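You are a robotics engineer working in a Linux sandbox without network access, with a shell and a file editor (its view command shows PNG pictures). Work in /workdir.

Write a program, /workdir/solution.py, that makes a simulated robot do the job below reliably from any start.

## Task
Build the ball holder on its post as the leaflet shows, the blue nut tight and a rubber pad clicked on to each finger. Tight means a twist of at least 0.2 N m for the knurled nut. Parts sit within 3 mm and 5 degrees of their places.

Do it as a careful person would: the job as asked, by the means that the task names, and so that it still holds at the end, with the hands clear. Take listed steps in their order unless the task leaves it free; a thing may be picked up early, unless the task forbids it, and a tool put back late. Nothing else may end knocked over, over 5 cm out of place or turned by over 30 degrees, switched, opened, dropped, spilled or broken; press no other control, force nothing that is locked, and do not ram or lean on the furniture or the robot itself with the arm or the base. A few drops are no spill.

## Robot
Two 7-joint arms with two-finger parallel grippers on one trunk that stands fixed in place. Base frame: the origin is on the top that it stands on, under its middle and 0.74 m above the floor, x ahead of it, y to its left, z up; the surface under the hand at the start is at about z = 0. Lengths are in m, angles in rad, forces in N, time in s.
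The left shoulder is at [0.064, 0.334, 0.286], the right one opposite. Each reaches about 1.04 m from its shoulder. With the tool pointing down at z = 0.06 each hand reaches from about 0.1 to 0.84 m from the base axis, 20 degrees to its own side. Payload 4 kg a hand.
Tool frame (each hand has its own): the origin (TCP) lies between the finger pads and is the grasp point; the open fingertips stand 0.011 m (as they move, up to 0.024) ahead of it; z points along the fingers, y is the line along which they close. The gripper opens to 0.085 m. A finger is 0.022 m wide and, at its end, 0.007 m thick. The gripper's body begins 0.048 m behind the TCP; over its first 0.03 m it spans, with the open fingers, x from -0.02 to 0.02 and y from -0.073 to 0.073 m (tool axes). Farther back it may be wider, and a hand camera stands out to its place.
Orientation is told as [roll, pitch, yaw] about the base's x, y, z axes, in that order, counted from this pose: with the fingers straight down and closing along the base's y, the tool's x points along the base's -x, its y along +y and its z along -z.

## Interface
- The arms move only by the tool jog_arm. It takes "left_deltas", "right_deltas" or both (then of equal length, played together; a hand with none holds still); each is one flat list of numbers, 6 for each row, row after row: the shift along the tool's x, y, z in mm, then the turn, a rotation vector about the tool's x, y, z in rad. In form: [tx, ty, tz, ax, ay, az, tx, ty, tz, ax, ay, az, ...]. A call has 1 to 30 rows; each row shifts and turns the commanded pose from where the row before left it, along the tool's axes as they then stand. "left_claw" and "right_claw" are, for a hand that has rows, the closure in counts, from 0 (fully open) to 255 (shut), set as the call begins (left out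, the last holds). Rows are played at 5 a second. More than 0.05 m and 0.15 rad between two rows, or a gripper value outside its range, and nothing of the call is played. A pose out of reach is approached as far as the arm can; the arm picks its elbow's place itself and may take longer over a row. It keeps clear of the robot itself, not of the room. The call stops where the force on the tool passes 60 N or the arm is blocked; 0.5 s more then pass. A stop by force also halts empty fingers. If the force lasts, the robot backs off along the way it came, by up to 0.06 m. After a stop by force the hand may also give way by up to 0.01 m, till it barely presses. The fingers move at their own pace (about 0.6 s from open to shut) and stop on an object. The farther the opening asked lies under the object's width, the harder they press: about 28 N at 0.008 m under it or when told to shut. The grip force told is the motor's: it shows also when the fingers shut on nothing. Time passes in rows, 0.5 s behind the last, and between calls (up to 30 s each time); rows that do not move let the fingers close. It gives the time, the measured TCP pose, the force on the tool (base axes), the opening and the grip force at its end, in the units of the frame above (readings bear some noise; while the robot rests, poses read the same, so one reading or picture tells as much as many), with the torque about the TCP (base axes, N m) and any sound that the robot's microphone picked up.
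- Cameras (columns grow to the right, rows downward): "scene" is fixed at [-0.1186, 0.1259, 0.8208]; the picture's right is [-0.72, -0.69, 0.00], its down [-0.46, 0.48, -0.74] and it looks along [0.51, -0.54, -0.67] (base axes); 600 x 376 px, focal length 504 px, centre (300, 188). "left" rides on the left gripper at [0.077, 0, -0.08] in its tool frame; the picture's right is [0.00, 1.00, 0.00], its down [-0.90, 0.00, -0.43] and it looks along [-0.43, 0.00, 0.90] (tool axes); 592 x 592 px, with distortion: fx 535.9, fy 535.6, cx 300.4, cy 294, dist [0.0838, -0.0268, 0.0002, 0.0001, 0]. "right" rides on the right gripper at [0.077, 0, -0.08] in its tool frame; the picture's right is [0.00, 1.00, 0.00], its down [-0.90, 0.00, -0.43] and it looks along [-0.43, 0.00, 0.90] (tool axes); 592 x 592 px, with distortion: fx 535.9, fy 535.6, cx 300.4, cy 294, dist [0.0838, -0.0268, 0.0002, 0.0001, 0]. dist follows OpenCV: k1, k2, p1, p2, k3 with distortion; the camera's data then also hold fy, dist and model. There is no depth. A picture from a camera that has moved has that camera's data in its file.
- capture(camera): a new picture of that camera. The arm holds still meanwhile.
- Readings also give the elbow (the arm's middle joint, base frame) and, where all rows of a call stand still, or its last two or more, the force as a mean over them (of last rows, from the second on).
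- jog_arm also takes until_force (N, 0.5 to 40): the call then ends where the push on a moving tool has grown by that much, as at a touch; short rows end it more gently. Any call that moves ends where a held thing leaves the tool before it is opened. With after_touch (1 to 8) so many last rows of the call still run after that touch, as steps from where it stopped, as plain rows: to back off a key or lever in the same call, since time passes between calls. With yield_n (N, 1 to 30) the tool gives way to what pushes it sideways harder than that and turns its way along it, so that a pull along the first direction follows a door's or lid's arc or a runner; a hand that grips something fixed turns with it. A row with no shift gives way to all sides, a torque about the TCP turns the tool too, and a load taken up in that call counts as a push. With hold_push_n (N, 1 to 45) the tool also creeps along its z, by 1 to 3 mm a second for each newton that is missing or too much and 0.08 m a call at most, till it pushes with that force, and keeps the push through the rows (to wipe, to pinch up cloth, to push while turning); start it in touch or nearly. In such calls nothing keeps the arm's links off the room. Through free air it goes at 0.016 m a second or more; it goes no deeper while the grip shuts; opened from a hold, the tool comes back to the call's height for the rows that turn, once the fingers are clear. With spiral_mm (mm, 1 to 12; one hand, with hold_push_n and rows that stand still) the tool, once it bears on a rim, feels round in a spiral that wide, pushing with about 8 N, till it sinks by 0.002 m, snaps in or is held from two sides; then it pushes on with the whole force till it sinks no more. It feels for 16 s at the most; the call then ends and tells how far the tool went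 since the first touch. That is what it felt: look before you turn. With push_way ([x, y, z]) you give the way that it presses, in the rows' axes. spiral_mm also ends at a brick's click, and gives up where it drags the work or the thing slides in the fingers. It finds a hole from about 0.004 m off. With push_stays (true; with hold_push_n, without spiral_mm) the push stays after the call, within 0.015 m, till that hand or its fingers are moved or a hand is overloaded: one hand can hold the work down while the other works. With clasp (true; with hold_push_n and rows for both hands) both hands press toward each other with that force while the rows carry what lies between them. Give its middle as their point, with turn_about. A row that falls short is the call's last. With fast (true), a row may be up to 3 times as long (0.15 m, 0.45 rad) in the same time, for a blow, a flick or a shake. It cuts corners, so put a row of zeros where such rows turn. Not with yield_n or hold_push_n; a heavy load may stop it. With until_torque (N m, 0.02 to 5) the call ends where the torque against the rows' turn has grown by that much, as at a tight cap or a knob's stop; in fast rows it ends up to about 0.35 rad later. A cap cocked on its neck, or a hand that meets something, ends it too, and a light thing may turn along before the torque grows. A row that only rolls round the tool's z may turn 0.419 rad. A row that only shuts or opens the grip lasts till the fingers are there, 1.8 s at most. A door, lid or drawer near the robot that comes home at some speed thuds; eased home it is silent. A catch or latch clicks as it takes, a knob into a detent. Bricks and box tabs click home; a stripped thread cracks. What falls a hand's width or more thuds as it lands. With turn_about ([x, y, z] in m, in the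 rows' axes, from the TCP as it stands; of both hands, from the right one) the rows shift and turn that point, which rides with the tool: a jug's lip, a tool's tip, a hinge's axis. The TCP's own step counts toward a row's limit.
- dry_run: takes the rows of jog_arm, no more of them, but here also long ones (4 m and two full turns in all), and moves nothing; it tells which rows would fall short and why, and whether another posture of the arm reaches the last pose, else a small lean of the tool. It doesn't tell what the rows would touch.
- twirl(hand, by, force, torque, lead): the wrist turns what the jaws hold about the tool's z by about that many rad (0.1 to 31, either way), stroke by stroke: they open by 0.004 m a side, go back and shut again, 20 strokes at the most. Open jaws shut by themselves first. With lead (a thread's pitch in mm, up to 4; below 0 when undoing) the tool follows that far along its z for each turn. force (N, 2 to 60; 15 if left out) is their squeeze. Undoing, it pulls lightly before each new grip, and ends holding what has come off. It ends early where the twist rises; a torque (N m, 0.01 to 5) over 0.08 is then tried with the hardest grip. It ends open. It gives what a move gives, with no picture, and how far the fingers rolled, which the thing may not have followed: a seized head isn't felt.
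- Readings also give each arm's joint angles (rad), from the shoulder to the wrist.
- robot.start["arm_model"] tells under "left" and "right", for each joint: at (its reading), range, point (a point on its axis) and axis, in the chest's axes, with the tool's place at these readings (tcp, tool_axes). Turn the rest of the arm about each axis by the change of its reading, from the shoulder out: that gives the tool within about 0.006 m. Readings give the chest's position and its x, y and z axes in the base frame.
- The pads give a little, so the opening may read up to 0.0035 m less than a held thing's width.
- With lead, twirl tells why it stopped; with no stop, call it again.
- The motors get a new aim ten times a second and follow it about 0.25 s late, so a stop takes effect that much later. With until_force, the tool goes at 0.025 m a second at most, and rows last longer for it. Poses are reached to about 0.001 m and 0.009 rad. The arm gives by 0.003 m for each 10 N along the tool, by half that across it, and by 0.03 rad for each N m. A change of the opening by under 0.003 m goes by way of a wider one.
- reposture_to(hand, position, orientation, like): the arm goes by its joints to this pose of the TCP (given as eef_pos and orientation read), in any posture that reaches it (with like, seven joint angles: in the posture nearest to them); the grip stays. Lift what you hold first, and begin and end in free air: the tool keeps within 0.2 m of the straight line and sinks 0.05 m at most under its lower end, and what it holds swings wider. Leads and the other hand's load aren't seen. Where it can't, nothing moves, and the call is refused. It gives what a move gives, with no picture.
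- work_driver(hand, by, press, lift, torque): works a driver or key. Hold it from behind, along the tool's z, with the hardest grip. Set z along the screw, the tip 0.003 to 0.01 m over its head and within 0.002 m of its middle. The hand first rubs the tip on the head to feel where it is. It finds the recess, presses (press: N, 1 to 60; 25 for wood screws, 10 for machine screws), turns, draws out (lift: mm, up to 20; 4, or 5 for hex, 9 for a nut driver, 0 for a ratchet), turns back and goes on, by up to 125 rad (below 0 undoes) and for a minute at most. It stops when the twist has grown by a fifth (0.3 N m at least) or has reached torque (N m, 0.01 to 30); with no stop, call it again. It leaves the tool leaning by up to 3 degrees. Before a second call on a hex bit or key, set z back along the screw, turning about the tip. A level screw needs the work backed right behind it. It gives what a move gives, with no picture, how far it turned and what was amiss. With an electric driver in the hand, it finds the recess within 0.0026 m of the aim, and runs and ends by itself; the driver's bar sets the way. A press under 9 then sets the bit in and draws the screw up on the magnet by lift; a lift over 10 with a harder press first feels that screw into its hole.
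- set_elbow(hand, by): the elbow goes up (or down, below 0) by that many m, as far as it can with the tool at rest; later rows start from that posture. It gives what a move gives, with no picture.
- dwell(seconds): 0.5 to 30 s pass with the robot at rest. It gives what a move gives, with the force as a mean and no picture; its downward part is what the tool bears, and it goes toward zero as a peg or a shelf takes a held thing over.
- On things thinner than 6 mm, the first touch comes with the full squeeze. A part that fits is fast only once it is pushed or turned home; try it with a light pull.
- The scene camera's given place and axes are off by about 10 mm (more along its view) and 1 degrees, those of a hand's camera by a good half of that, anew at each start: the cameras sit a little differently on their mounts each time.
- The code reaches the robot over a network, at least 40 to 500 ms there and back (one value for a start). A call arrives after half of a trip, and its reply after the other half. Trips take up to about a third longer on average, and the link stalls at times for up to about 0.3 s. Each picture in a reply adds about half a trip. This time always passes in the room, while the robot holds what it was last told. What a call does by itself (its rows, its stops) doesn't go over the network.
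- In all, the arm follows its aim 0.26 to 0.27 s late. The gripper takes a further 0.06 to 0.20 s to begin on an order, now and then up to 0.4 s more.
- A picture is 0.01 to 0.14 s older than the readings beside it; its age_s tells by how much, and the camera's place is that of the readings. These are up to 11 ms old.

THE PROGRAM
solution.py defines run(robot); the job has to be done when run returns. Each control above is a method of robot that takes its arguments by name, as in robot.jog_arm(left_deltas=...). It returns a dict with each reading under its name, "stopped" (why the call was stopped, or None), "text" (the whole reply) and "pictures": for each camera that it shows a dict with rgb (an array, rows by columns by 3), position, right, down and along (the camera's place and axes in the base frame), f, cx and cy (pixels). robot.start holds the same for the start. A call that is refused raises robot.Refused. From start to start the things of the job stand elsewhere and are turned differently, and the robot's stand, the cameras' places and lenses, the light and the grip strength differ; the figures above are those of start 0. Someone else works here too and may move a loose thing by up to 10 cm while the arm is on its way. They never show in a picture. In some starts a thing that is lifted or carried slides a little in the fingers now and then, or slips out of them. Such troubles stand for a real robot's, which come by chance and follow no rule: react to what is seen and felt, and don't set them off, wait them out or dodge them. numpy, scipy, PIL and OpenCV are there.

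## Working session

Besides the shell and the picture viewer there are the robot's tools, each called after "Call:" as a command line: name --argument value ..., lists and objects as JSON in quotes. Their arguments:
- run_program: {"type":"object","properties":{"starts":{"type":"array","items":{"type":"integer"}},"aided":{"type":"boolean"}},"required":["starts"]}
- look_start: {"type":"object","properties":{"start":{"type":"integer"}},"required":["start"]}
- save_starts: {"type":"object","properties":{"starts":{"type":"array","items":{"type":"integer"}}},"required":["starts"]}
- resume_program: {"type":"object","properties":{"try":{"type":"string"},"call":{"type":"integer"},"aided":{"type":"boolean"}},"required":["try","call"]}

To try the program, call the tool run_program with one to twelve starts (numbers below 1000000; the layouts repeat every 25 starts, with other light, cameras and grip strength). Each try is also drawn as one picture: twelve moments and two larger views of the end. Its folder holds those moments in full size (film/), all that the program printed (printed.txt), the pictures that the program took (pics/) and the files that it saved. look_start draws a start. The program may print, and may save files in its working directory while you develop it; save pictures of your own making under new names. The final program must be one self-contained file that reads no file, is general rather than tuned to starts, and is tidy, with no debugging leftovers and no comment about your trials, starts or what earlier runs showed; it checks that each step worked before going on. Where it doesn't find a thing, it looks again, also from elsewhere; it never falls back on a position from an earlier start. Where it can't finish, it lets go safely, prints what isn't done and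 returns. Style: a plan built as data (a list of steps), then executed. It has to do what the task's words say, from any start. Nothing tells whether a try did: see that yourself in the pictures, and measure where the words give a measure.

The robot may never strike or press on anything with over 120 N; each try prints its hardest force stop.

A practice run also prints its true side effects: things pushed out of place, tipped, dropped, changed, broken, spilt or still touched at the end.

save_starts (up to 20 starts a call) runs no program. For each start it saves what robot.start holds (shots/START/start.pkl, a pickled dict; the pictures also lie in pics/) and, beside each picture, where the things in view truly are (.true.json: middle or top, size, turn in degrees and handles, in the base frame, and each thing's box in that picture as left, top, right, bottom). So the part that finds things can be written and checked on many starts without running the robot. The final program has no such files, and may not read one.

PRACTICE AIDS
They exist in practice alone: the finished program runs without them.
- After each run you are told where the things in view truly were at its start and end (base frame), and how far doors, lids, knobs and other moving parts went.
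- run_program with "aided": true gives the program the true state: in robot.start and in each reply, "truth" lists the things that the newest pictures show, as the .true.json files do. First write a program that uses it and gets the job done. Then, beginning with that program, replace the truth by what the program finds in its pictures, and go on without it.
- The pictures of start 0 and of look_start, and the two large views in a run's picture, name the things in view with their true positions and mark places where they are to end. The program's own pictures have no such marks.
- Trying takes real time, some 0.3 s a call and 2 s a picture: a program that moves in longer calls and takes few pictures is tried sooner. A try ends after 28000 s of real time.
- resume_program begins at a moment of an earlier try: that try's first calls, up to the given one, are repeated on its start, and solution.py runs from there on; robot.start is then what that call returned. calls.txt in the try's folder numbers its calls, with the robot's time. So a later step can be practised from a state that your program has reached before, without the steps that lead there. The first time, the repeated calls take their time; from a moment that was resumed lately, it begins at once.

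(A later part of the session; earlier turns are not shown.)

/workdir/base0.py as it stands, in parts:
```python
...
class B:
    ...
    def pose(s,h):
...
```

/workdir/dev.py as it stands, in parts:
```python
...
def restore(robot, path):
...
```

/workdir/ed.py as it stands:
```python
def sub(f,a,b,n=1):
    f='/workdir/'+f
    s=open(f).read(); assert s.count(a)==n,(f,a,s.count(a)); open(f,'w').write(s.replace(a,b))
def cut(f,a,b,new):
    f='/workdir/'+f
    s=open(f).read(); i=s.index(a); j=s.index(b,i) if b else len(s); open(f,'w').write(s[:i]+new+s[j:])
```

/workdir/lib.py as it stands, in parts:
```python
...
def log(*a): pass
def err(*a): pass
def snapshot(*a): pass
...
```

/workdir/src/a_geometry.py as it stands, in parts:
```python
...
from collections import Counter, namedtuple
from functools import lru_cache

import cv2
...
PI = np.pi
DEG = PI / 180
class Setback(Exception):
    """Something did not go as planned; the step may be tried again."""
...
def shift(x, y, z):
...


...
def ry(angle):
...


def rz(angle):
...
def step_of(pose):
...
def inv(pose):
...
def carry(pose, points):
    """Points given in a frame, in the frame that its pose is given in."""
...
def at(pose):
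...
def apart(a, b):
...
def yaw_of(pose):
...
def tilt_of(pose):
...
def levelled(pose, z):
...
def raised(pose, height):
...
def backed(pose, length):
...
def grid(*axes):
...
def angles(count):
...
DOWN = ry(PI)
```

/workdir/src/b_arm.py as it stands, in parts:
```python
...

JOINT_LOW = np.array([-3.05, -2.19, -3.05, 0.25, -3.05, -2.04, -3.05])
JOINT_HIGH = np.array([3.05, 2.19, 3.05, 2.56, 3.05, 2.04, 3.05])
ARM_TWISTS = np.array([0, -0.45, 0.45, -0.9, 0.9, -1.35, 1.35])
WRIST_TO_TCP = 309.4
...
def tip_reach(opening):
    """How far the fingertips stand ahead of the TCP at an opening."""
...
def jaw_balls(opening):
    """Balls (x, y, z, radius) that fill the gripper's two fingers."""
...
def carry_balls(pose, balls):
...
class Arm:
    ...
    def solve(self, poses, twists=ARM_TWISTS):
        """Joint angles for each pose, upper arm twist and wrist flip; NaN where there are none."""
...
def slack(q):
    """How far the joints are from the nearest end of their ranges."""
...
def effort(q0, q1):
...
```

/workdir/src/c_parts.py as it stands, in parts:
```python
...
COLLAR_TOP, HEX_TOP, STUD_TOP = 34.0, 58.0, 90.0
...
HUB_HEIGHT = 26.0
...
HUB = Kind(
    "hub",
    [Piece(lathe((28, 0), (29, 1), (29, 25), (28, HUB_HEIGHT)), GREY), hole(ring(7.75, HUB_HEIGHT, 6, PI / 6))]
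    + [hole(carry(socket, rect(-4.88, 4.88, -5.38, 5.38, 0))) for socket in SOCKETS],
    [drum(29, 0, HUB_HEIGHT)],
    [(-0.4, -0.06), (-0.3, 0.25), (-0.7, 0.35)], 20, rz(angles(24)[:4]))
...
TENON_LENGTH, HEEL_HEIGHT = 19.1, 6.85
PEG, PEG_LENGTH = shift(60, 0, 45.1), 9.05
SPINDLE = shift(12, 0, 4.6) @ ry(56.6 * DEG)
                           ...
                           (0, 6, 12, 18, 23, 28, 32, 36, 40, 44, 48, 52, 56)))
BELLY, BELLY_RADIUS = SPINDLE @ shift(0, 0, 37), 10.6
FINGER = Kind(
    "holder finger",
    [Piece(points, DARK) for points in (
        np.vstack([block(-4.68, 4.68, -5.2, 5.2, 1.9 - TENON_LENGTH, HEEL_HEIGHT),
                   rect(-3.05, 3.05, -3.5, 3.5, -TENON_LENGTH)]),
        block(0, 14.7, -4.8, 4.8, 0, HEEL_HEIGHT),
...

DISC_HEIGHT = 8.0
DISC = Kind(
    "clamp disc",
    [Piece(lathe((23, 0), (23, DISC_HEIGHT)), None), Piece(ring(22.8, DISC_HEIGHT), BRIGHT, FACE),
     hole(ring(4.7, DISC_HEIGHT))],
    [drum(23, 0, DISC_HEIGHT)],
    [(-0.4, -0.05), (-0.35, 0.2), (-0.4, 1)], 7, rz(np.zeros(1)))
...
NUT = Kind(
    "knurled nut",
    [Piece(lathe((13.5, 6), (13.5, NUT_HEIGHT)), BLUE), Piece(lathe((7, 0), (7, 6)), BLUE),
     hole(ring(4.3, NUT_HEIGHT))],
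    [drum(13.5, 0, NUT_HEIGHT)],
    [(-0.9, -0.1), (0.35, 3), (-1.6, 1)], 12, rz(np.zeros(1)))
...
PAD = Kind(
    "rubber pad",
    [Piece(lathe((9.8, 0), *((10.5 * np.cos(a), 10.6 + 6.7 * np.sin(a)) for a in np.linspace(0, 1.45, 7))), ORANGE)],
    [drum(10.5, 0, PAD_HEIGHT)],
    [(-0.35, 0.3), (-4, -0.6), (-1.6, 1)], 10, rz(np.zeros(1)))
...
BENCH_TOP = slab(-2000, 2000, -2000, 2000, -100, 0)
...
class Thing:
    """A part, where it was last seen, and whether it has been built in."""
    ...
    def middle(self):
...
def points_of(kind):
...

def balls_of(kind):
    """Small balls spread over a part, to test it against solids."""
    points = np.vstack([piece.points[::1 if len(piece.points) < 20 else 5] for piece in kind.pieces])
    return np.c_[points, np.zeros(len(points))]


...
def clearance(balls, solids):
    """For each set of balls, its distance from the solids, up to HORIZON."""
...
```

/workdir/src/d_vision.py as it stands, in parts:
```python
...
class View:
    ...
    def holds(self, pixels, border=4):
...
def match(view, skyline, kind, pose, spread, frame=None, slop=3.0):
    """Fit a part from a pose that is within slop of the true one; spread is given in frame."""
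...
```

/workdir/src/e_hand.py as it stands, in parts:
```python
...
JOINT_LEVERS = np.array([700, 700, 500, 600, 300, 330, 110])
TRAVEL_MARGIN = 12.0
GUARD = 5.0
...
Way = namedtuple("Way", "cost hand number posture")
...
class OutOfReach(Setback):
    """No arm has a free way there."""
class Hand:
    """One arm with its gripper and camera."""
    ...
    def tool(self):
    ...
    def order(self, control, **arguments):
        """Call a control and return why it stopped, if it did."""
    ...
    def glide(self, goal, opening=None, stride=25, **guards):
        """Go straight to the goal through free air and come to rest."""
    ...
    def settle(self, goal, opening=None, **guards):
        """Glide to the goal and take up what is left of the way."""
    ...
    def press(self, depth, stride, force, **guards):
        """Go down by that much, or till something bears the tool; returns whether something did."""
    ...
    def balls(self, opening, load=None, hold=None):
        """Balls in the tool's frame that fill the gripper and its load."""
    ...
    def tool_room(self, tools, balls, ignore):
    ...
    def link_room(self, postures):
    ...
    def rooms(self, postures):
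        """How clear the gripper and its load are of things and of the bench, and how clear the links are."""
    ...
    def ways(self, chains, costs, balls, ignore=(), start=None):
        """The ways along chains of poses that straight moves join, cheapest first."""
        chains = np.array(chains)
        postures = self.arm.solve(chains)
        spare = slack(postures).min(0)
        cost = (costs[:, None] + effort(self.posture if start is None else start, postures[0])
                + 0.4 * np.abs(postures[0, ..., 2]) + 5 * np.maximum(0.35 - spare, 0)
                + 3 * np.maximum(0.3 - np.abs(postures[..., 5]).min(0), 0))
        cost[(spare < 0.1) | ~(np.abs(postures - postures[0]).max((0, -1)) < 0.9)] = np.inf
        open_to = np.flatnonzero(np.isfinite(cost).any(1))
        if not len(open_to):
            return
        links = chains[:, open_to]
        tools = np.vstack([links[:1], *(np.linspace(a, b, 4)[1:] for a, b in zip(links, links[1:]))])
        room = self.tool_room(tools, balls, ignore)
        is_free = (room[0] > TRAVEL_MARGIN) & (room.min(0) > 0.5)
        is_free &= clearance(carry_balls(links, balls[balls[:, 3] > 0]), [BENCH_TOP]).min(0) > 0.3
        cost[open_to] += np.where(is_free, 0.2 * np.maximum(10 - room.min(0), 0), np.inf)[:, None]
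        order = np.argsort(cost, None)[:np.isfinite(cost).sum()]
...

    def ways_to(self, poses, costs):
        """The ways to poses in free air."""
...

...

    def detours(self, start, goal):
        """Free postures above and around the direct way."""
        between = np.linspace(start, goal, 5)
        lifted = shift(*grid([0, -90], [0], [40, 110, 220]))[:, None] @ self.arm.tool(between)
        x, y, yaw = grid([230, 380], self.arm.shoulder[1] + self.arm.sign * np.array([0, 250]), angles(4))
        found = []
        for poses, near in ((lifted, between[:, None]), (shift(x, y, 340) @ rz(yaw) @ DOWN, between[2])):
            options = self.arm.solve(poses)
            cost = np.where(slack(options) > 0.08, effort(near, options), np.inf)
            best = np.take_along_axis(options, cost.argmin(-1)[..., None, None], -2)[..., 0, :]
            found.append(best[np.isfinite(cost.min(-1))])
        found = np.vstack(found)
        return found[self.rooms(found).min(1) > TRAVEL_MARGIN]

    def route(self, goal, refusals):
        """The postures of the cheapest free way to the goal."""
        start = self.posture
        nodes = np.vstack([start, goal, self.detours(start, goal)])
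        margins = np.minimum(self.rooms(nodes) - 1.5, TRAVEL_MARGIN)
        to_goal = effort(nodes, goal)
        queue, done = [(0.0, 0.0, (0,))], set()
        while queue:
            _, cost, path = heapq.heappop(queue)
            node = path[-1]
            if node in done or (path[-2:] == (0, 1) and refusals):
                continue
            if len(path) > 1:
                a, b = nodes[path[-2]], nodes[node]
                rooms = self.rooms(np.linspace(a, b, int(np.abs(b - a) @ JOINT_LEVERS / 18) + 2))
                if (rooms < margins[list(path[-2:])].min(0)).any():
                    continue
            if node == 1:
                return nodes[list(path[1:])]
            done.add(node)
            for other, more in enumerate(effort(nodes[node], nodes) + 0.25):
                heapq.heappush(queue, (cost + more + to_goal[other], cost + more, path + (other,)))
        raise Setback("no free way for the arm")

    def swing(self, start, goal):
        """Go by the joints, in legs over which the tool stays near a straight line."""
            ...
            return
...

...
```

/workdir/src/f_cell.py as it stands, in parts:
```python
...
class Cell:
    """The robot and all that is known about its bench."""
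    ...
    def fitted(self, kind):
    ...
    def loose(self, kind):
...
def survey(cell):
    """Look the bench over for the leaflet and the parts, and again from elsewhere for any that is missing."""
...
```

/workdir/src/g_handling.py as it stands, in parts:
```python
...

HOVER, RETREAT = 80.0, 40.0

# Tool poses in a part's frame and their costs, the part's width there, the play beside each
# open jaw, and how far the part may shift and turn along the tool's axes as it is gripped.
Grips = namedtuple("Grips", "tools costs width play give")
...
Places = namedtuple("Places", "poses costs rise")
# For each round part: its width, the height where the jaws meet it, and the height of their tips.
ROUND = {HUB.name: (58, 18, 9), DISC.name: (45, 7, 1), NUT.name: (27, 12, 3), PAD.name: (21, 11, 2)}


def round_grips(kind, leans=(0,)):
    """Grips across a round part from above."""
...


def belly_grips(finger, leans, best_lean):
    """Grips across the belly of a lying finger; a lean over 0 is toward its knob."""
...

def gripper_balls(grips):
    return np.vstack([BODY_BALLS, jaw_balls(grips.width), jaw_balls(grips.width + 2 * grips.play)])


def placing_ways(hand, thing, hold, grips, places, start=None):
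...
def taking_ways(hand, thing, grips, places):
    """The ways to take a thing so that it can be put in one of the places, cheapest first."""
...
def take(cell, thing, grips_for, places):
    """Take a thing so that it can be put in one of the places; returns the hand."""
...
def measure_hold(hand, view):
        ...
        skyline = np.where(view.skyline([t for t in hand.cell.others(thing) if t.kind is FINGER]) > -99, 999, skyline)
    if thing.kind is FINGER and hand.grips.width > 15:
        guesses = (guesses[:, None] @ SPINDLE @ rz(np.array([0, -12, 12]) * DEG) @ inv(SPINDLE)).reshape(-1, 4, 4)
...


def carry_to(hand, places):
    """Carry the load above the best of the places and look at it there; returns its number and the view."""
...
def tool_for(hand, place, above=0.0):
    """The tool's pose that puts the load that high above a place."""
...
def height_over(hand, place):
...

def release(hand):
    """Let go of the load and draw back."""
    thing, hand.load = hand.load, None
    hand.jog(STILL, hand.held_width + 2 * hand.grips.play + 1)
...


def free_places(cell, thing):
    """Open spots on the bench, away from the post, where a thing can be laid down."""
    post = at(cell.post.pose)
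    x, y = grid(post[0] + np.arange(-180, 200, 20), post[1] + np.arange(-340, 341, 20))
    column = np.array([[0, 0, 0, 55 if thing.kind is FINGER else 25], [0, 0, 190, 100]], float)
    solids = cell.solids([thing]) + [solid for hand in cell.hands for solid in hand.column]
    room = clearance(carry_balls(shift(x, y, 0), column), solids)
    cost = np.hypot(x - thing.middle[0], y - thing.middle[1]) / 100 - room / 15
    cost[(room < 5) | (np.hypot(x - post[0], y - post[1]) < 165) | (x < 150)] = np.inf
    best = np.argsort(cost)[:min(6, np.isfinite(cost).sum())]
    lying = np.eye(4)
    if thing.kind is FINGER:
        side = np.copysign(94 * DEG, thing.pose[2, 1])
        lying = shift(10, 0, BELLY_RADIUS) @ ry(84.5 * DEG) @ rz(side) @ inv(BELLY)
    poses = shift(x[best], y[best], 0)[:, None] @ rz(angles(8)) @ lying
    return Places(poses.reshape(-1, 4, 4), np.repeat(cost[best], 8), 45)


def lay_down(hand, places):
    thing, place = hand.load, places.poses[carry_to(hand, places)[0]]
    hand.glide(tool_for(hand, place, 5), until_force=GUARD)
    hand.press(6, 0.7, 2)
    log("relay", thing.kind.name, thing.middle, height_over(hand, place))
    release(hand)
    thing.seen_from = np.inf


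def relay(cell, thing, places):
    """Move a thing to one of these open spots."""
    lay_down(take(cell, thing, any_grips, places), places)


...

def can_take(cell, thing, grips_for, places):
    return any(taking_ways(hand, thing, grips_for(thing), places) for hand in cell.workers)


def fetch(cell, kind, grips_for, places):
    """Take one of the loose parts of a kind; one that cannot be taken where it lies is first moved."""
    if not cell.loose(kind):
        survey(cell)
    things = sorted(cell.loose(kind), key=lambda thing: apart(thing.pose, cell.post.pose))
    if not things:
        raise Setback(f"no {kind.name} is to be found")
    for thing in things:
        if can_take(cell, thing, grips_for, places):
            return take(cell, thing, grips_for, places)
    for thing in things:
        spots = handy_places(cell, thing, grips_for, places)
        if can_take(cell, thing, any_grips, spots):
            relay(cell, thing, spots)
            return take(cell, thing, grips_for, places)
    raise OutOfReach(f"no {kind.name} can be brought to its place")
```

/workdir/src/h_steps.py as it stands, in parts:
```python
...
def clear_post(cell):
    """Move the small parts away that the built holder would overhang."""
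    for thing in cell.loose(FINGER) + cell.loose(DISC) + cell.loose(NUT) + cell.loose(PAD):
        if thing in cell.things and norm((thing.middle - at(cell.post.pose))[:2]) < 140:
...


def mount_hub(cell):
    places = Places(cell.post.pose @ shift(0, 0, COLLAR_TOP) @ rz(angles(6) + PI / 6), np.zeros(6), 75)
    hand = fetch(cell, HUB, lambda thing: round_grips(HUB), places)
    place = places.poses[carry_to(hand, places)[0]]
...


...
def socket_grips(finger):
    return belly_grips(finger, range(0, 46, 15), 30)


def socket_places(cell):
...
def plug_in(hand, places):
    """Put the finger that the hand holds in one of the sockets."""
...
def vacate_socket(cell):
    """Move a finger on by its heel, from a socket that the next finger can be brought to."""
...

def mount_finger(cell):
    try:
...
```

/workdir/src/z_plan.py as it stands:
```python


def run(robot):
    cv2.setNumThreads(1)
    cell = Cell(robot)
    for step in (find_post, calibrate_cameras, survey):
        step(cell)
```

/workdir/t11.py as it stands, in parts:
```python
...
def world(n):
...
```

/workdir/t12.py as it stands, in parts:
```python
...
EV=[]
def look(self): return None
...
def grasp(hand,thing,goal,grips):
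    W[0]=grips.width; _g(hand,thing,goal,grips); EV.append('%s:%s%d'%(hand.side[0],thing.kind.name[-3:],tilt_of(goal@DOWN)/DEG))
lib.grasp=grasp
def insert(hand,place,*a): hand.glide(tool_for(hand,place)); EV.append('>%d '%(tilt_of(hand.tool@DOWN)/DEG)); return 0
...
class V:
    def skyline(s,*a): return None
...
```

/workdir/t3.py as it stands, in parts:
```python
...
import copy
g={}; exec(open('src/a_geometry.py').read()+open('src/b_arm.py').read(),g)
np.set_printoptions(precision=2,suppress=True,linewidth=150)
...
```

View /workdir/view/a.png

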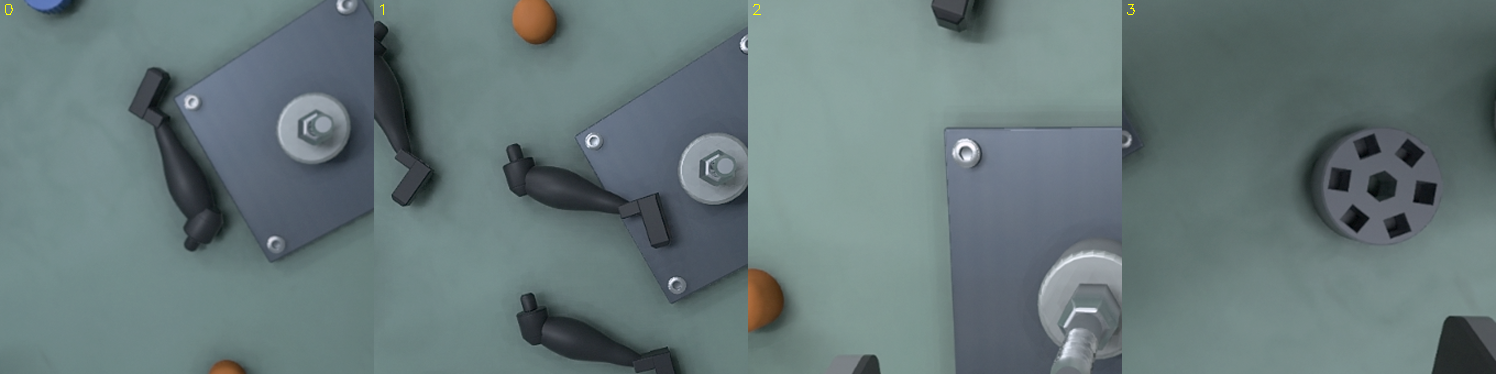

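```bash
cd /workdir; python3 - <<'E'
from ed import *
f='src/e_hand.py'
cut(f,'        open_to = np.flatnonzero(np.isfinite(cost).any(1))','    def ways_to','''        order = np.argsort(cost.min(1))[:np.isfinite(cost.min(1)).sum()]
        for batch in (order[first:first + 40] for first in range(0, len(order), 40)):
            stops = chains[:, batch]
            tools = np.vstack([stops[:1], *(np.linspace(a, b, 4)[1:] for a, b in zip(stops, stops[1:]))])
            room = self.tool_room(tools, balls, ignore)
            is_free = (room[0] > TRAVEL_MARGIN) & (room.min(0) > 0.5)
            is_free &= clearance(carry_balls(stops, balls[balls[:, 3] > 0]), [BENCH_TOP]).min(0) > 0.3
            totals = cost[batch] + np.where(is_free, 0.2 * np.maximum(10 - room.min(0), 0), np.inf)[:, None]
            rows, branches = np.unravel_index(np.argsort(totals, None)[:np.isfinite(totals).sum()], totals.shape)
            if len(rows):
                is_free = self.link_room(postures[:, batch[rows], branches]).min(0) > 5
                for row, branch in zip(rows[is_free], branches[is_free]):
                    yield Way(totals[row, branch], self, batch[row], postures[0, batch[row], branch])

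''')
f='src/g_handling.py'
cut(f,'def round_grips','def gripper_balls','''def round_grips(thing, leans=(0,)):
    """Grips across a round part from above."""
    width, height, lowest = ROUND[thing.kind.name]
    lean, yaw = grid(np.array(leans) * DEG, angles(24))
    depth = (height - lowest - 5 * np.abs(np.sin(lean))) / np.cos(lean)
    tools = shift(0, 0, height) @ rz(yaw) @ ry(lean) @ DOWN @ shift(6 * np.sign(lean), 0, depth - tip_reach(width))
    return Grips(tools, 3 * np.abs(lean), width, 6, (1, 0.1, 0.3, 0.003, 0.02, 0.03))


def cross_grips(thing, axis, width, leans, best_lean=0):
    """Grips across a length that lies about level; a lean over 0 is toward the end that its axis points to."""
    up = (thing.pose @ axis)[2, :2]
    lean, roll, flip = grid(np.array(leans) * DEG, np.array([-15, 0, 15]) * DEG, [0, PI])
    tools = (axis @ rz(np.arctan2(up[1], up[0]) + roll) @ ry(-PI / 2 - lean)
             @ shift(-4 * np.sign(lean), 0, 5.5 - tip_reach(width)) @ rz(PI - flip))
    jaws = carry_balls(thing.pose @ tools, np.vstack([jaw_balls(width), jaw_balls(width + 10)]))
    short = (0.8 - (jaws[..., 2] - jaws[..., 3]).min(1)).clip(0, 2.5)
    costs = 2 * np.abs(lean - best_lean * DEG) + 1.5 * np.abs(roll) + 0.4 * flip + 0.3 * short
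    return Grips(inv(thing.pose) @ raised(thing.pose @ tools, short), costs, width, 5, (2, 0.1, 2, 0.1, 0.1, 0.1))


def loose_grips(kind):
    """The ways of gripping a part that only has to be moved, the surest first."""
    leans = range(-45, 46, 15)
    if kind is FINGER:
        return [partial(cross_grips, axis=axis, width=width, leans=leans)
                for axis, width in ((BELLY, BELLY_WIDTH), (KNOB, 16.7), (TENON, 9.4))]
    return [partial(round_grips, leans=leans)]


''')
cut(f,'def free_places','def lay_down','''def free_places(cell, thing):
    """Open spots on the bench, away from the post, where a thing can be laid down."""
    post = at(cell.post.pose)
    x, y = grid(post[0] + np.arange(-180, 181, 30), post[1] + np.arange(-360, 361, 30))
    column = np.array([[0, 0, 0, 50 if thing.kind is FINGER else 25], [0, 0, 170, 80]], float)
    solids = cell.solids([thing]) + [solid for hand in cell.hands for solid in hand.column]
    room = clearance(carry_balls(shift(x, y, 0), column), solids)
    cost = np.hypot(x - thing.middle[0], y - thing.middle[1]) / 100 - room / 15
    cost[(room < 5) | (np.hypot(x - post[0], y - post[1]) < 160) | (x < 140)] = np.inf
    spots, costs = [], []
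    while np.isfinite(cost.min()) and len(spots) < 16:
        spots.append(shift(x[cost.argmin()], y[cost.argmin()], 0))
        costs.append(cost.min())
        cost[np.hypot(x - spots[-1][0, 3], y - spots[-1][1, 3]) < 50] = np.inf
    lying = np.eye(4)
    if thing.kind is FINGER:
        side = np.copysign(94 * DEG, thing.pose[2, 1])
        lying = shift(10, 0, BELLY_RADIUS) @ ry(84.5 * DEG) @ rz(side) @ inv(BELLY)
    return Places((np.array(spots)[:, None] @ rz(angles(8)) @ lying).reshape(-1, 4, 4), np.repeat(costs, 8), 40)


def with_drop(places):
    """The places, and the same a little higher for jaws that reach down past their load."""
    heights = np.array([0, 3, 8])
    poses = raised(places.poses, heights[:, None]).reshape(-1, 4, 4)
    return Places(poses, (places.costs + heights[:, None] / 2).ravel(), places.rise)


''')
cut(f,'def relay(cell',None,'''def can_take(cell, thing, grips_for, places):
    return any(taking_ways(hand, thing, grips_for(thing), places) for hand in cell.workers)


def relay(cell, thing, spots):
    """Move a thing to one of these open spots; returns whether there was a way."""
    spots = with_drop(spots)
    for grips_for in loose_grips(thing.kind):
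        if can_take(cell, thing, grips_for, spots):
            lay_down(take(cell, thing, grips_for, spots), spots)
            return True
    return False


def handy_places(cell, thing, grips_for, places):
    """The open spots from which a thing could be taken to one of the places."""
    spots = free_places(cell, thing)
    grips = grips_for(Thing(thing.kind, spots.poses[0]))
    costs = np.full(len(spots.poses), np.inf)
    for hand in cell.workers:
        onward = [next(placing_ways(hand, thing, inv(tool), grips, places), None) for tool in grips.tools]
        onward = grips.costs + [way.cost if way else np.inf for way in onward]
        best = np.argsort(onward)[:8]
        tools = (spots.poses[:, None] @ grips.tools[best]).reshape(-1, 4, 4)
        ways = hand.ways([backed(tools, HOVER), tools], (spots.costs[:, None] + onward[best]).ravel(),
                         gripper_balls(grips), [thing], hand.rest)
        for way in islice(ways, 600):
            costs[way.number // 8] = min(costs[way.number // 8], way.cost)
    return spots._replace(costs=costs)


def fetch(cell, kind, grips_for, places):
    """Take one of the loose parts of a kind; one that cannot be taken where it lies is first moved."""
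    if not cell.loose(kind):
        survey(cell)
    things = sorted(cell.loose(kind), key=lambda thing: apart(thing.pose, cell.post.pose))
    if not things:
        raise Setback(f"no {kind.name} is to be found")
    for thing in things:
        if can_take(cell, thing, grips_for, places):
            return take(cell, thing, grips_for, places)
    for thing in things:
        if relay(cell, thing, handy_places(cell, thing, grips_for, places)):
            return take(cell, thing, grips_for, places)
    raise OutOfReach(f"no {kind.name} can be brought to its place")
''')
sub(f,'    if thing.kind is FINGER and hand.grips.width > 15:','    if hand.grips.width == BELLY_WIDTH:')
sub('src/a_geometry.py','from functools import lru_cache\n','from functools import lru_cache, partial\nfrom itertools import islice\n')
sub('src/c_parts.py','BELLY, BELLY_RADIUS = SPINDLE @ shift(0, 0, 37), 10.6\n','BELLY, KNOB, TENON = SPINDLE @ shift(0, 0, 37), PEG @ shift(0, 0, -5), shift(0, 0, -9)\nBELLY_RADIUS, BELLY_WIDTH = 10.6, 20.6\n')
f='src/h_steps.py'
sub(f,'lambda thing: round_grips(HUB)','round_grips')
sub(f,'belly_grips(finger, range(0, 46, 15), 30)','cross_grips(finger, BELLY, BELLY_WIDTH, range(0, 46, 15), 30)')
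sub('t12.py',"EV.append('%s:%s%d'%(hand.side[0],thing.kind.name[-3:],","EV.append('%s:%s%d/%d'%(hand.side[0],thing.kind.name[-3:],grips.width,")
E
python3 t12.py 0 5 7 & python3 t12.py 8 20 21; wait
```

```text
8 cpu 28 sim 311 r:pad21/15| r:hub58/0>0 | r:ger20/44>80 | r:ger20/22>80 | r:ger20/27>66 | r:ger20/23>86 | r:ger10/0>0 r:ger20/34r:ger20/24>77 | r:ger10/0>0 r:ger16/10r:ger20/24>77 | 
FAIL mount_finger Setback('no free way for the arm')
20 cpu 23 sim 223 r:ger16/14r:pad21/0r:pad21/15| r:hub58/0>0 | r:ger20/17>80 | l:ger20/24>77 | l:ger20/27>65 | r:ger20/38>69 | 
FAIL mount_finger Setback('no free way for the arm')
21 cpu 22 sim 77 r:ger20/23r:ger20/19| r:hub58/0>0 | r:ger20/24
FAIL mount_finger OutOfReach('no holder finger can be brought to its place')
0 cpu 31 sim 286 r:ger20/2r:pad21/0r:pad21/15| r:hub58/45r:hub58/0>0 | r:ger20/24>82 | r:ger20/24>77 | r:ger20/15>67 | r:ger20/23>77 | r:ger20/27>66 | r:ger10/0>0 
FAIL mount_finger OutOfReach('no way to reach it')
5 cpu 48 sim 381 r:ger20/36r:ger20/22r:nut27/0r:pad21/0r:pad21/0| r:hub58/15r:hub58/0>0 | r:ger20/10>88 | l:ger20/17>72 | l:ger20/24>77 | l:ger20/27>67 | r:ger20/27>65 | r:ger20/15r:ger10/0>0 r:ger20/5
FAIL mount_finger Setback('no free way for the arm')
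7 cpu 30 sim 197 r:ger20/26r:pad21/0r:pad21/0r:pad21/15| r:hub58/0>0 | r:ger20/7>80 | r:ger20/39>69 | r:ger20/17>73 | r:ger20/41
```

```bash
cd /workdir; cat > t13.py <<'E'
from t12 import *
import traceback
_r=Hand.route
def route(self,goal,ref):
    try: return _r(self,goal,ref)
    except Setback:
        s=self.posture; print(' route',self.side,s,goal,'load',bool(self.load),at(self.tool),at(self.arm.tool(goal)),self.arm.tool(goal)[:3,2],self.rooms(np.array([s,goal])).ravel(),len(self.detours(s,goal)))
        print(self.rooms(np.linspace(s,goal,12)).T.round()); raise
Hand.route=route
for n in map(int,sys.argv[1:]):
    cell=world(n); EV.clear()
    try:
        for step in [clear_post,mount_hub]+[mount_finger]*6: step(cell); EV.append('| ')
    except Setback as e:
        print(n,'FAIL',repr(e),[l.strip()[-40:] for l in traceback.format_exc().split('\n') if 'File' in l][-5:])
        print('  free',[round(yaw_of(p)/DEG) for p in socket_places(cell).poses],[(t.middle,round(t.pose[2,1])) for t in cell.loose(FINGER)])
E
python3 t13.py 0 5 7 > /tmp/a & python3 t13.py 20 21; wait; cat /tmp/a
```

```text
 route left [-0.38  0.02  0.    1.54  0.    1.58  1.96] [ 1.23  1.16 -0.45  0.6  -2.7  -1.46  0.87] load False [360. 450. 400.] [ 220.66 -334.65  109.46] [ 0.02  0.02 -1.  ] [40.   40.   32.   33.65 40.   32.  ] 33
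[[ 40.  40.  40.  37.  -4. -26. -33. -12.  40.  37.  -8.  34.]
 [ 40.  40.  40.  40.  40.  40.  40.  40.  40.  40.  40.  40.]
 [ 32.  32.  32.  32.  32.  32.  32.  32.  32.  32.  27.  32.]]
20 FAIL Setback('no free way for the arm') ['r/src/g_handling.py", line 238, in fetch', 'dir/src/g_handling.py", line 88, in take', 'kdir/src/e_hand.py", line 234, in travel', 'File "/workdir/t13.py", line 5, in route', 'rkdir/src/e_hand.py", line 209, in route']
  free [90, -30] [(array([129.46, 111.78,  10.6 ]), 1), (array([ 222.86, -332.43,   10.6 ]), 0)]
 route right [ 1.19  0.62  0.45  2.13 -0.31  0.91  0.27] [ 2.37  1.57  1.35  1.37 -0.16  1.44 -0.74] load True [ 205.31 -139.69   68.32] [196.67  89.1  137.2 ] [ 0.86 -0.45 -0.22] [40.   38.75 32.   12.96 40.   32.  ] 32
[[ 40.  36.  28.  18.  12.  -3.  -6.  -7.  -0.  -7.   0.  13.]
 [ 39.  30.  22.  17.  16.  17.  21.  30.  40.  40.  40.  40.]
 [ 32.  32.  30.  -6. -40. -61. -71. -42.  -5.  20.  32.  32.]]
21 FAIL Setback('no free way for the arm') ['dir/src/h_steps.py", line 62, in plug_in', 'rc/g_handling.py", line 136, in carry_to', 'kdir/src/e_hand.py", line 234, in travel', 'File "/workdir/t13.py", line 5, in route', 'rkdir/src/e_hand.py", line 209, in route']
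  free [30, 90, 150, -150, -90, -30] [(array([140.75, 152.31,  10.6 ]), 1), (array([401.75, 110.87,  10.6 ]), 1), (array([ 202.33, -142.67,   49.45]), 1), (array([252.07, 372.93,   9.6 ]), 1), (array([ 377.21, -179.88,   10.6 ]), 1), (array([103.77, -82.89,  10.6 ]), 1)]
0 FAIL OutOfReach('no holder finger can be brought to its place') ['rc/h_steps.py", line 92, in mount_finger', 'r/src/g_handling.py", line 242, in fetch', ' "/workdir/t13.py", line 13, in <module>', 'rc/h_steps.py", line 95, in mount_finger', 'r/src/g_handling.py", line 242, in fetch']
  free [-90] [(array([ 365.24, -169.09,   27.36]), 0)]
5 FAIL OutOfReach('no way to reach it') [' "/workdir/t13.py", line 13, in <module>', 'rc/h_steps.py", line 95, in mount_finger', 'r/src/g_handling.py", line 241, in fetch', 'dir/src/g_handling.py", line 83, in take', 'ir/src/e_hand.py", line 246, in cheapest']
  free [-30] [(array([172.07, 147.07,   9.6 ]), 1)]
 route right [ 1.13  0.9   0.    1.6  -0.88  1.   -0.78] [ 2.14  1.26  0.9   1.71  0.19  1.33 -1.25] load True [ 84.61 194.65  61.83] [249.39 -55.41 137.14] [ 0.68 -0.69 -0.23] [40.   33.66 32.   12.96 40.    5.84] 23
[[ 40.  27.   2. -11. -15. -13.   7.  21.  -2.   0.  -8.  13.]
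 [ 34.  -5. -38. -50. -54. -54. -51. -48. -37.  -2.  40.  40.]
 [ 32.  32.  32.  29.   1. -28. -56. -78. -65. -36.  -6.   6.]]
7 FAIL Setback('no free way for the arm') ['dir/src/h_steps.py", line 62, in plug_in', 'rc/g_handling.py", line 136, in carry_to', 'kdir/src/e_hand.py", line 234, in travel', 'File "/workdir/t13.py", line 5, in route', 'rkdir/src/e_hand.py", line 209, in route']
  free [90, 150, -30] [(array([120.85,  78.88,  10.6 ]), 1), (array([ 75.53, 197.2 ,  44.95]), 1), (array([ 271.07, -481.98,   10.6 ]), 1)]
```

```bash
cd /workdir; python3 - <<'E'
from ed import *
f='src/b_arm.py'
sub(f,'JOINT_LOW = np.array([-3.05, -2.19, -3.05, 0.25, -3.05, -2.04, -3.05])\nJOINT_HIGH = np.array([3.05, 2.19, 3.05, 2.56, 3.05, 2.04, 3.05])\nARM_TWISTS = np.array([0, -0.45, 0.45, -0.9, 0.9, -1.35, 1.35])',
 '# The first joint is kept from swinging the arm behind the camera pole.\nJOINT_LOW = np.array([-3.05, -2.19, -3.05, 0.25, -3.05, -2.04, -3.05])\nJOINT_HIGH = np.array([1.65, 2.19, 3.05, 2.56, 3.05, 2.04, 3.05])\nARM_TWISTS = np.array([0, -0.35, 0.35, -0.7, 0.7, -1.05, 1.05])')
f='src/e_hand.py'
sub(f,'''                is_free = self.link_room(postures[:, batch[rows], branches]).min(0) > 5
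''','''                is_free = self.link_room(postures[:, batch[rows], branches]).min(0) > TRAVEL_MARGIN + 3
''')
cut(f,'    def detours(self','    def swing','''    def detours(self, start, goal):
        """Free postures above and around the direct way."""
        between = np.linspace(start, goal, 5)
        options = self.arm.solve(shift(*grid([0, -90], [0], [40, 110, 220]))[:, None] @ self.arm.tool(between))
        cost = np.where(slack(options) > 0.08, effort(between[:, None], options), np.inf)
        lifted = np.take_along_axis(options, cost.argmin(-1)[..., None, None], -2)[np.isfinite(cost.min(-1)), 0]
        swing, lean, bend = grid([-0.4, 0.2, 0.7], [0.1, 0.45], [1.1, 1.7])
        high = np.c_[swing, lean, 0 * swing, bend]
        found = np.vstack([lifted] + [np.c_[high, np.tile(q[4:], (len(high), 1))] for q in between[::2]])
        return found[self.rooms(found).min(1) > TRAVEL_MARGIN]

    def route(self, goal, refusals):
        """The postures of the cheapest free way to the goal."""
        start = self.posture
        nodes = np.vstack([start, goal, self.detours(start, goal)])
        margins = np.minimum(self.rooms(nodes) - 1.5, TRAVEL_MARGIN)
        to_goal = effort(nodes, goal)
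        queue, done = [(0.0, 0.0, (0,))], set()
        while queue:
            _, cost, path = heapq.heappop(queue)
            node = path[-1]
            if node in done or (path[-2:] == (0, 1) and refusals):
                continue
            if len(path) > 1 and not self.is_free(*nodes[list(path[-2:])], margins[list(path[-2:])].min(0)):
                continue
            if node == 1:
                return nodes[list(path[1:])]
            done.add(node)
            for other, more in enumerate(effort(nodes[node], nodes) + 0.25):
                heapq.heappush(queue, (cost + more + to_goal[other], cost + more, path + (other,)))
        raise Setback("no free way for the arm")

    def is_free(self, start, goal, margins):
        postures = np.linspace(start, goal, int(np.abs(goal - start) @ JOINT_LEVERS / 18) + 7)
        return all((self.rooms(part) >= margins).all() for part in (postures[3::6], postures))

''')
f='src/g_handling.py'
sub(f,'''    lying = np.eye(4)
    if thing.kind is FINGER:
''','''    lying = rz(-yaw_of(thing.pose)) @ shift(*-thing.middle) @ thing.pose
    lying = raised(lying, -carry(lying, points_of(thing.kind))[:, 2].min())
    if thing.kind is FINGER and abs(thing.pose[2, 1]) > 0.5:
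''')
sub(f,'''    release(hand)
    thing.seen_from = np.inf
''','''    release(hand)
    thing.pose = raised(place, -carry(place, points_of(thing.kind))[:, 2].min())
''')
sub(f,'''def cross_grips(thing, axis, width, leans, best_lean=0):
    """Grips across a length that lies about level; a lean over 0 is toward the end that its axis points to."""
    up = (thing.pose @ axis)[2, :2]
    lean, roll, flip = grid(np.array(leans) * DEG,''','''def cross_grips(thing, axis=BELLY, width=BELLY_WIDTH):
    """Grips across a length that lies about level."""
    up = (thing.pose @ axis)[2, :2]
    lean, roll, flip = grid(np.array(LEANS) * DEG,''')
sub(f,'costs = 2 * np.abs(lean - best_lean * DEG) +','costs = 1.5 * np.abs(lean) +')
sub(f,'''    leans = range(-45, 46, 15)
    if kind is FINGER:
        return [partial(cross_grips, axis=axis, width=width, leans=leans)
                for axis, width in ((BELLY, BELLY_WIDTH), (KNOB, 16.7), (TENON, 9.4))]
    return [partial(round_grips, leans=leans)]''','''    if kind is FINGER:
        return [cross_grips, partial(cross_grips, axis=KNOB, width=16.7), partial(cross_grips, axis=TENON, width=9.4)]
    return [partial(round_grips, leans=LEANS)]''')
sub(f,'HOVER, RETREAT = 80.0, 40.0\n','HOVER, RETREAT = 80.0, 40.0\nLEANS = range(-45, 46, 15)\n')
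f='src/h_steps.py'
sub(f,'''    return cross_grips(finger, BELLY, BELLY_WIDTH, range(0, 46, 15), 30)''','''    """Grips across the belly; those that stand steeply over the upright finger are the better ones."""
    grips = cross_grips(finger)
    steepness = -grips.tools[:, 2, 2]
    return grips._replace(costs=grips.costs + np.where(steepness > 0, 4 * (1 - steepness), np.inf))''')
E
sed -i "s/^    except Setback as e:/        print(n,'cpu %.0f sim %.0f'%(time.time()-t0,cell.robot.t),''.join(EV))\n    except Setback as e:/; s/EV.clear()/EV.clear(); t0=time.time()/; s/print(n,'FAIL',repr(e),/print(n,'FAIL',repr(e),''.join(EV),/" t13.py
python3 t13.py 0 5 7 > /tmp/a & python3 t13.py 8 20 21; wait; cat /tmp/a
```

```text
8 cpu 21 sim 309 r:pad21/15| r:hub58/0>0 | r:ger20/44>80 | r:ger20/37>72 | r:ger20/23>77 | r:ger20/24r:ger20/28>65 | r:ger10/0>0 r:ger16/10r:ger20/28>65 | r:ger10/0>0 r:ger20/38>77 | 
20 cpu 32 sim 305 r:ger16/14r:pad21/0r:pad21/15| r:hub58/0>0 | r:ger20/17>80 | l:ger20/24>77 | l:ger20/27>65 | r:ger20/38>69 | r:ger20/19>50 | r:ger20/15r:ger20/28>65 | 
21 cpu 40 sim 373 r:ger20/23r:ger20/19| r:hub58/0>0 | r:ger20/39>69 | l:ger20/26>66 | l:ger20/48>69 | l:ger10/0>0 l:ger20/16l:ger20/28>65 | l:ger10/0>0 r:ger20/39>69 | r:ger10/0>0 r:ger20/15r:ger20/28>65 | 
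0 cpu 22 sim 287 r:ger20/2r:pad21/0r:pad21/15| r:hub58/45r:hub58/0>0 | r:ger20/17>78 | r:ger20/39>69 | r:ger20/15>67 | r:ger20/38>69 | r:ger20/27>66 | r:ger16/16r:ger20/7>22 | 
5 cpu 42 sim 342 r:ger20/16r:ger20/22r:nut27/0r:pad21/0r:pad21/0| r:hub58/15r:hub58/0>0 | r:ger20/18>76 | l:ger20/24>77 | l:ger20/28>65 | l:ger20/27>67 | r:ger20/27>65 | r:ger20/19r:ger20/28>65 | 
7 cpu 64 sim 352 r:ger20/26r:pad21/0r:pad21/0r:pad21/15| r:hub58/0>0 | r:ger20/7>80 | l:ger20/28>65 | r:ger20/27>65 | l:ger20/41>76 | l:ger20/6l:ger20/17>72 | l:ger10/0>0 l:ger20/15l:ger20/39>69 | 
```

```bash
cd /workdir; python3 - <<'E'
from ed import *
f='src/g_handling.py'
sub(f,'DISC.name: (45, 7, 1)','DISC.name: (45, 7, 1.8)')
sub(f,'''    lying = raised(lying, -carry(lying, points_of(thing.kind))[:, 2].min())
''','''    if thing.kind is FINGER and tilt_of(lying) < 0.3:
        lying = ry(37 * DEG) @ lying
    lying = grounded(thing.kind, lying)
''')
sub(f,'thing.pose = raised(place, -carry(place, points_of(thing.kind))[:, 2].min())','thing.pose, thing.is_fitted = grounded(thing.kind, place), False')
sub('src/c_parts.py','def balls_of(kind):','''def grounded(kind, pose):
    """The pose lifted or lowered till the part touches the bench."""
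    return raised(pose, -carry(pose, points_of(kind))[:, 2].min())


def balls_of(kind):''')
f='src/h_steps.py'
sub(f,'''    for thing in cell.loose(FINGER) + cell.loose(DISC)''','''    for thing in cell.loose(FINGER) + cell.loose(DISC)''')
cut(f,'def mount_finger(cell)',None,'''def mount_fingers(cell):
    while len(cell.fitted(FINGER)) < 6:
        try:
            hand = fetch(cell, FINGER, socket_grips, socket_places(cell))
        except OutOfReach:
            vacate_socket(cell)
            hand = fetch(cell, FINGER, socket_grips, socket_places(cell))
        plug_in(hand, socket_places(cell))
        snapshot(cell, "finger")  # dev


def stud_places(cell, height):
    hub = cell.fitted(HUB)[0]
    return Places(levelled(hub.pose, height) @ rz(angles(24)), np.zeros(24), 130 - height)


def mount_disc(cell):
    places = stud_places(cell, DISC_SEAT)
    hand = fetch(cell, DISC, round_grips, places)
    place = places.poses[carry_to(hand, places)[0]]
    insert(hand, place, STUD_TOP - DISC_SEAT, 0.9, 10)
    disc = release(hand)
    disc.is_fitted, disc.pose = True, place
    hand.look()
    log("disc", err(disc))


def mount_nut(cell):
    places = stud_places(cell, STUD_TOP)
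    hand = fetch(cell, NUT, round_grips, places)
    place = places.poses[carry_to(hand, places)[0]]
    hand.settle(tool_for(hand, place, 4), until_force=GUARD)
    hand.look()
    log("nut near", err(hand.load))
    snapshot(cell, "nut near")  # dev
    met = hand.press(14, 0.6, 3)
    log("nut on", met, height_over(hand, place))
    nut, hand.load = hand.load, None
    nut.is_fitted = True
    for _ in range(5):
        stopped = hand.order("twirl", hand=hand.side, by=20, torque=0.35, lead=1.25)
        nut.pose = hand.tool @ hand.hold
        hand.look()
        log("twirl", stopped, at(nut.pose), err(nut))
        if stopped:
            break
    hand.glide(backed(hand.tool, RETREAT), until_force=GUARD)


def mount_pads(cell):
    while len(cell.fitted(PAD)) < 6:
        bare = [finger for finger in cell.fitted(FINGER)
                if all(apart(finger.pose @ PEG, pad.pose) > 15 for pad in cell.fitted(PAD))]
        poses = np.array([finger.pose @ PEG @ rz(angles(12)) for finger in bare]).reshape(-1, 4, 4)
        places = Places(poses, np.zeros(len(poses)), 35)
        hand = fetch(cell, PAD, round_grips, places)
        number, view = carry_to(hand, places)
        finger = bare[number // 12]
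        found = match(view, view.skyline([hand.load]), FINGER, finger.pose, (0.3, 0.3, 0.3, 0.01, 0.01, 0.04), finger.pose)
        log("peg", found.support, found.seen, step_of(inv(finger.pose) @ found.pose) * [1, 1, 1, 57, 57, 57], err(Thing(FINGER, found.pose)))
        finger.pose = found.pose
        place = shift(*at(finger.pose @ PEG)) @ rz(yaw_of(poses[number]))
        snapshot(cell, "pad near")  # dev
        insert(hand, place, PEG_LENGTH, 1.0, 25)
        pad = release(hand)
        pad.is_fitted, pad.pose = True, place
        hand.look()
        log("pad", err(pad))
''')
sub('src/c_parts.py','DISC_HEIGHT = 8.0\n','DISC_HEIGHT, DISC_SEAT = 8.0, COLLAR_TOP + HUB_HEIGHT + HEEL_HEIGHT\n')
open('src/z_plan.py','w').write('''

# ---------------------------------------------------------------- the plan

Step = namedtuple("Step", "name action tries")

PLAN = [
    Step("find the post", find_post, 3),
    Step("calibrate the cameras", calibrate_cameras, 3),
    Step("find the parts", survey, 3),
    Step("clear the space round the post", clear_post, 6),
    Step("put the hub on the post", mount_hub, 6),
    Step("put the six fingers in the hub", mount_fingers, 12),
    Step("put the disc on the fingers' heels", mount_disc, 6),
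    Step("screw the nut on", mount_nut, 6),
    Step("click a pad on to each finger", mount_pads, 12),
]


def recover(cell):
    """Back the working hand off, and put down what it holds."""
    hand = cell.active
    if hand.load:
        hand.glide(raised(hand.tool, 30), until_force=GUARD)
        lay_down(hand, with_drop(free_places(cell, hand.load)))
    else:
        hand.glide(backed(hand.tool, RETREAT), until_force=GUARD)


def carry_out(cell, step):
    """Try a step till it has worked; returns what stood in the way if it never did."""
    trouble = None
    for _ in range(step.tries):
        try:
            if trouble:
                recover(cell)
            step.action(cell)
            snapshot(cell, step.name)  # dev
            return None
        except (Setback, cell.robot.Refused) as setback:
            trouble = setback
            log("SETBACK", step.name, repr(setback))
    return trouble


def run(robot):
    cv2.setNumThreads(1)
    cell = Cell(robot)
    for number, step in enumerate(PLAN):
        trouble = carry_out(cell, step)
        if trouble:
            print(f"Stopped, as {trouble}. Not done: {'; '.join(step.name for step in PLAN[number:])}.")
            return
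''')
E
cat > x1.py <<'E'
def run(robot):
    cv2.setNumThreads(1)
    cell, name = restore(robot, '/workdir/runs/012_start7/state_161.pkl')
    for step in PLAN[5:]:
        if carry_out(cell, step._replace(tries=3)): break
E
sed -i 's/mount_hub\]+\[mount_finger\]\*6/mount_hub,mount_fingers]/' t12.py t13.py; python3 build.py dev x1.py; grep -n "^16[01] " runs/012_start7/calls.txt; grep "^\[16[01] " runs/012_start7/trace.txt | cut -c1-100
```

```text
1648 lines
160:160 267.6 s jog_arm
161:161 267.6 s capture
[160 267.6] jog_arm {'left_deltas': [-0.0, 0.0, -40.0, -0.0, -0.0, 0.0, 3]} -> [ 266.7 -128.6  119.6
[161 267.6] capture {'camera': 'left'}
```

Call:
resume_program --try "012_start7" --call 161 --aided true

```text
start 7: the program ran to its end; ended at 355 s after 61 calls; force stops 0; side effects: holder finger4 is still touched; picture: runs/013_start7/film.png
truly, at the start (base frame, m): holder hub middle [0.427, -0.026, 0.013], turned 42.0 degrees; holder finger middle [0.248, 0.119, 0.009], turned 60.0 degrees; holder finger middle [0.131, 0.088, 0.01], turned -106.0 degrees; holder finger middle [0.041, 0.207, 0.01], turned 17.0 degrees; holder finger middle [0.412, -0.204, 0.009], turned -104.0 degrees; holder finger middle [0.172, -0.161, 0.009], turned -35.0 degrees; clamp disc middle [0.437, -0.362, 0.004], turned 151.0 degrees; knurled nut middle [0.075, -0.171, 0.008], turned 172.0 degrees; rubber pad middle [0.283, -0.047, 0.009], turned 22.0 degrees; rubber pad middle [0.346, 0.215, 0.009], turned -160.0 degrees; rubber pad middle [0.146, -0.075, 0.009], turned -74.0 degrees; rubber pad middle [0.057, -0.218, 0.009], turned 19.0 degrees; rubber pad middle [0.326, -0.209, 0.009], turned -177.0 degrees; leaflet middle [0.604, -0.133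, 0.133], turned -89.0 degrees; parts bin middle [0.59, 0.195, 0.063], turned -88.0 degrees; finger stand middle [0.324, 0.084, 0.011], turned -91.0 degrees
truly, at the end (base frame, m): holder hub middle [0.265, -0.13, 0.047], turned 30.0 degrees; holder finger middle [0.248, 0.119, 0.009], turned 60.0 degrees; holder finger middle [0.131, 0.088, 0.01], turned -106.0 degrees; holder finger middle [0.041, 0.207, 0.01], turned 17.0 degrees; holder finger middle [0.26, -0.489, 0.009], turned 66.0 degrees; holder finger middle [0.538, -0.392, 0.166], turned -92.0 degrees; holder finger middle [0.182, 0.031, 0.01], turned -58.0 degrees; clamp disc middle [0.437, -0.362, 0.004], turned 151.0 degrees; knurled nut middle [0.075, -0.171, 0.008], turned 172.0 degrees; rubber pad middle [0.447, -0.111, 0.009], turned 62.0 degrees; rubber pad middle [0.346, 0.215, 0.009], turned -160.0 degrees; rubber pad middle [0.245, 0.049, 0.009], turned -63.0 degrees; rubber pad middle [0.057, -0.218, 0.009], turned 19.0 degrees; rubber pad middle [0.447, -0.271, 0.009], turned -135.0 degrees; finger stand middle [0.34, -0.345, 0.011], turned -90.0 degrees; leaflet middle [0.605, -0.133, 0.133], turned -89.0 degrees
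t 354.3 cpu 9 calls 222
```

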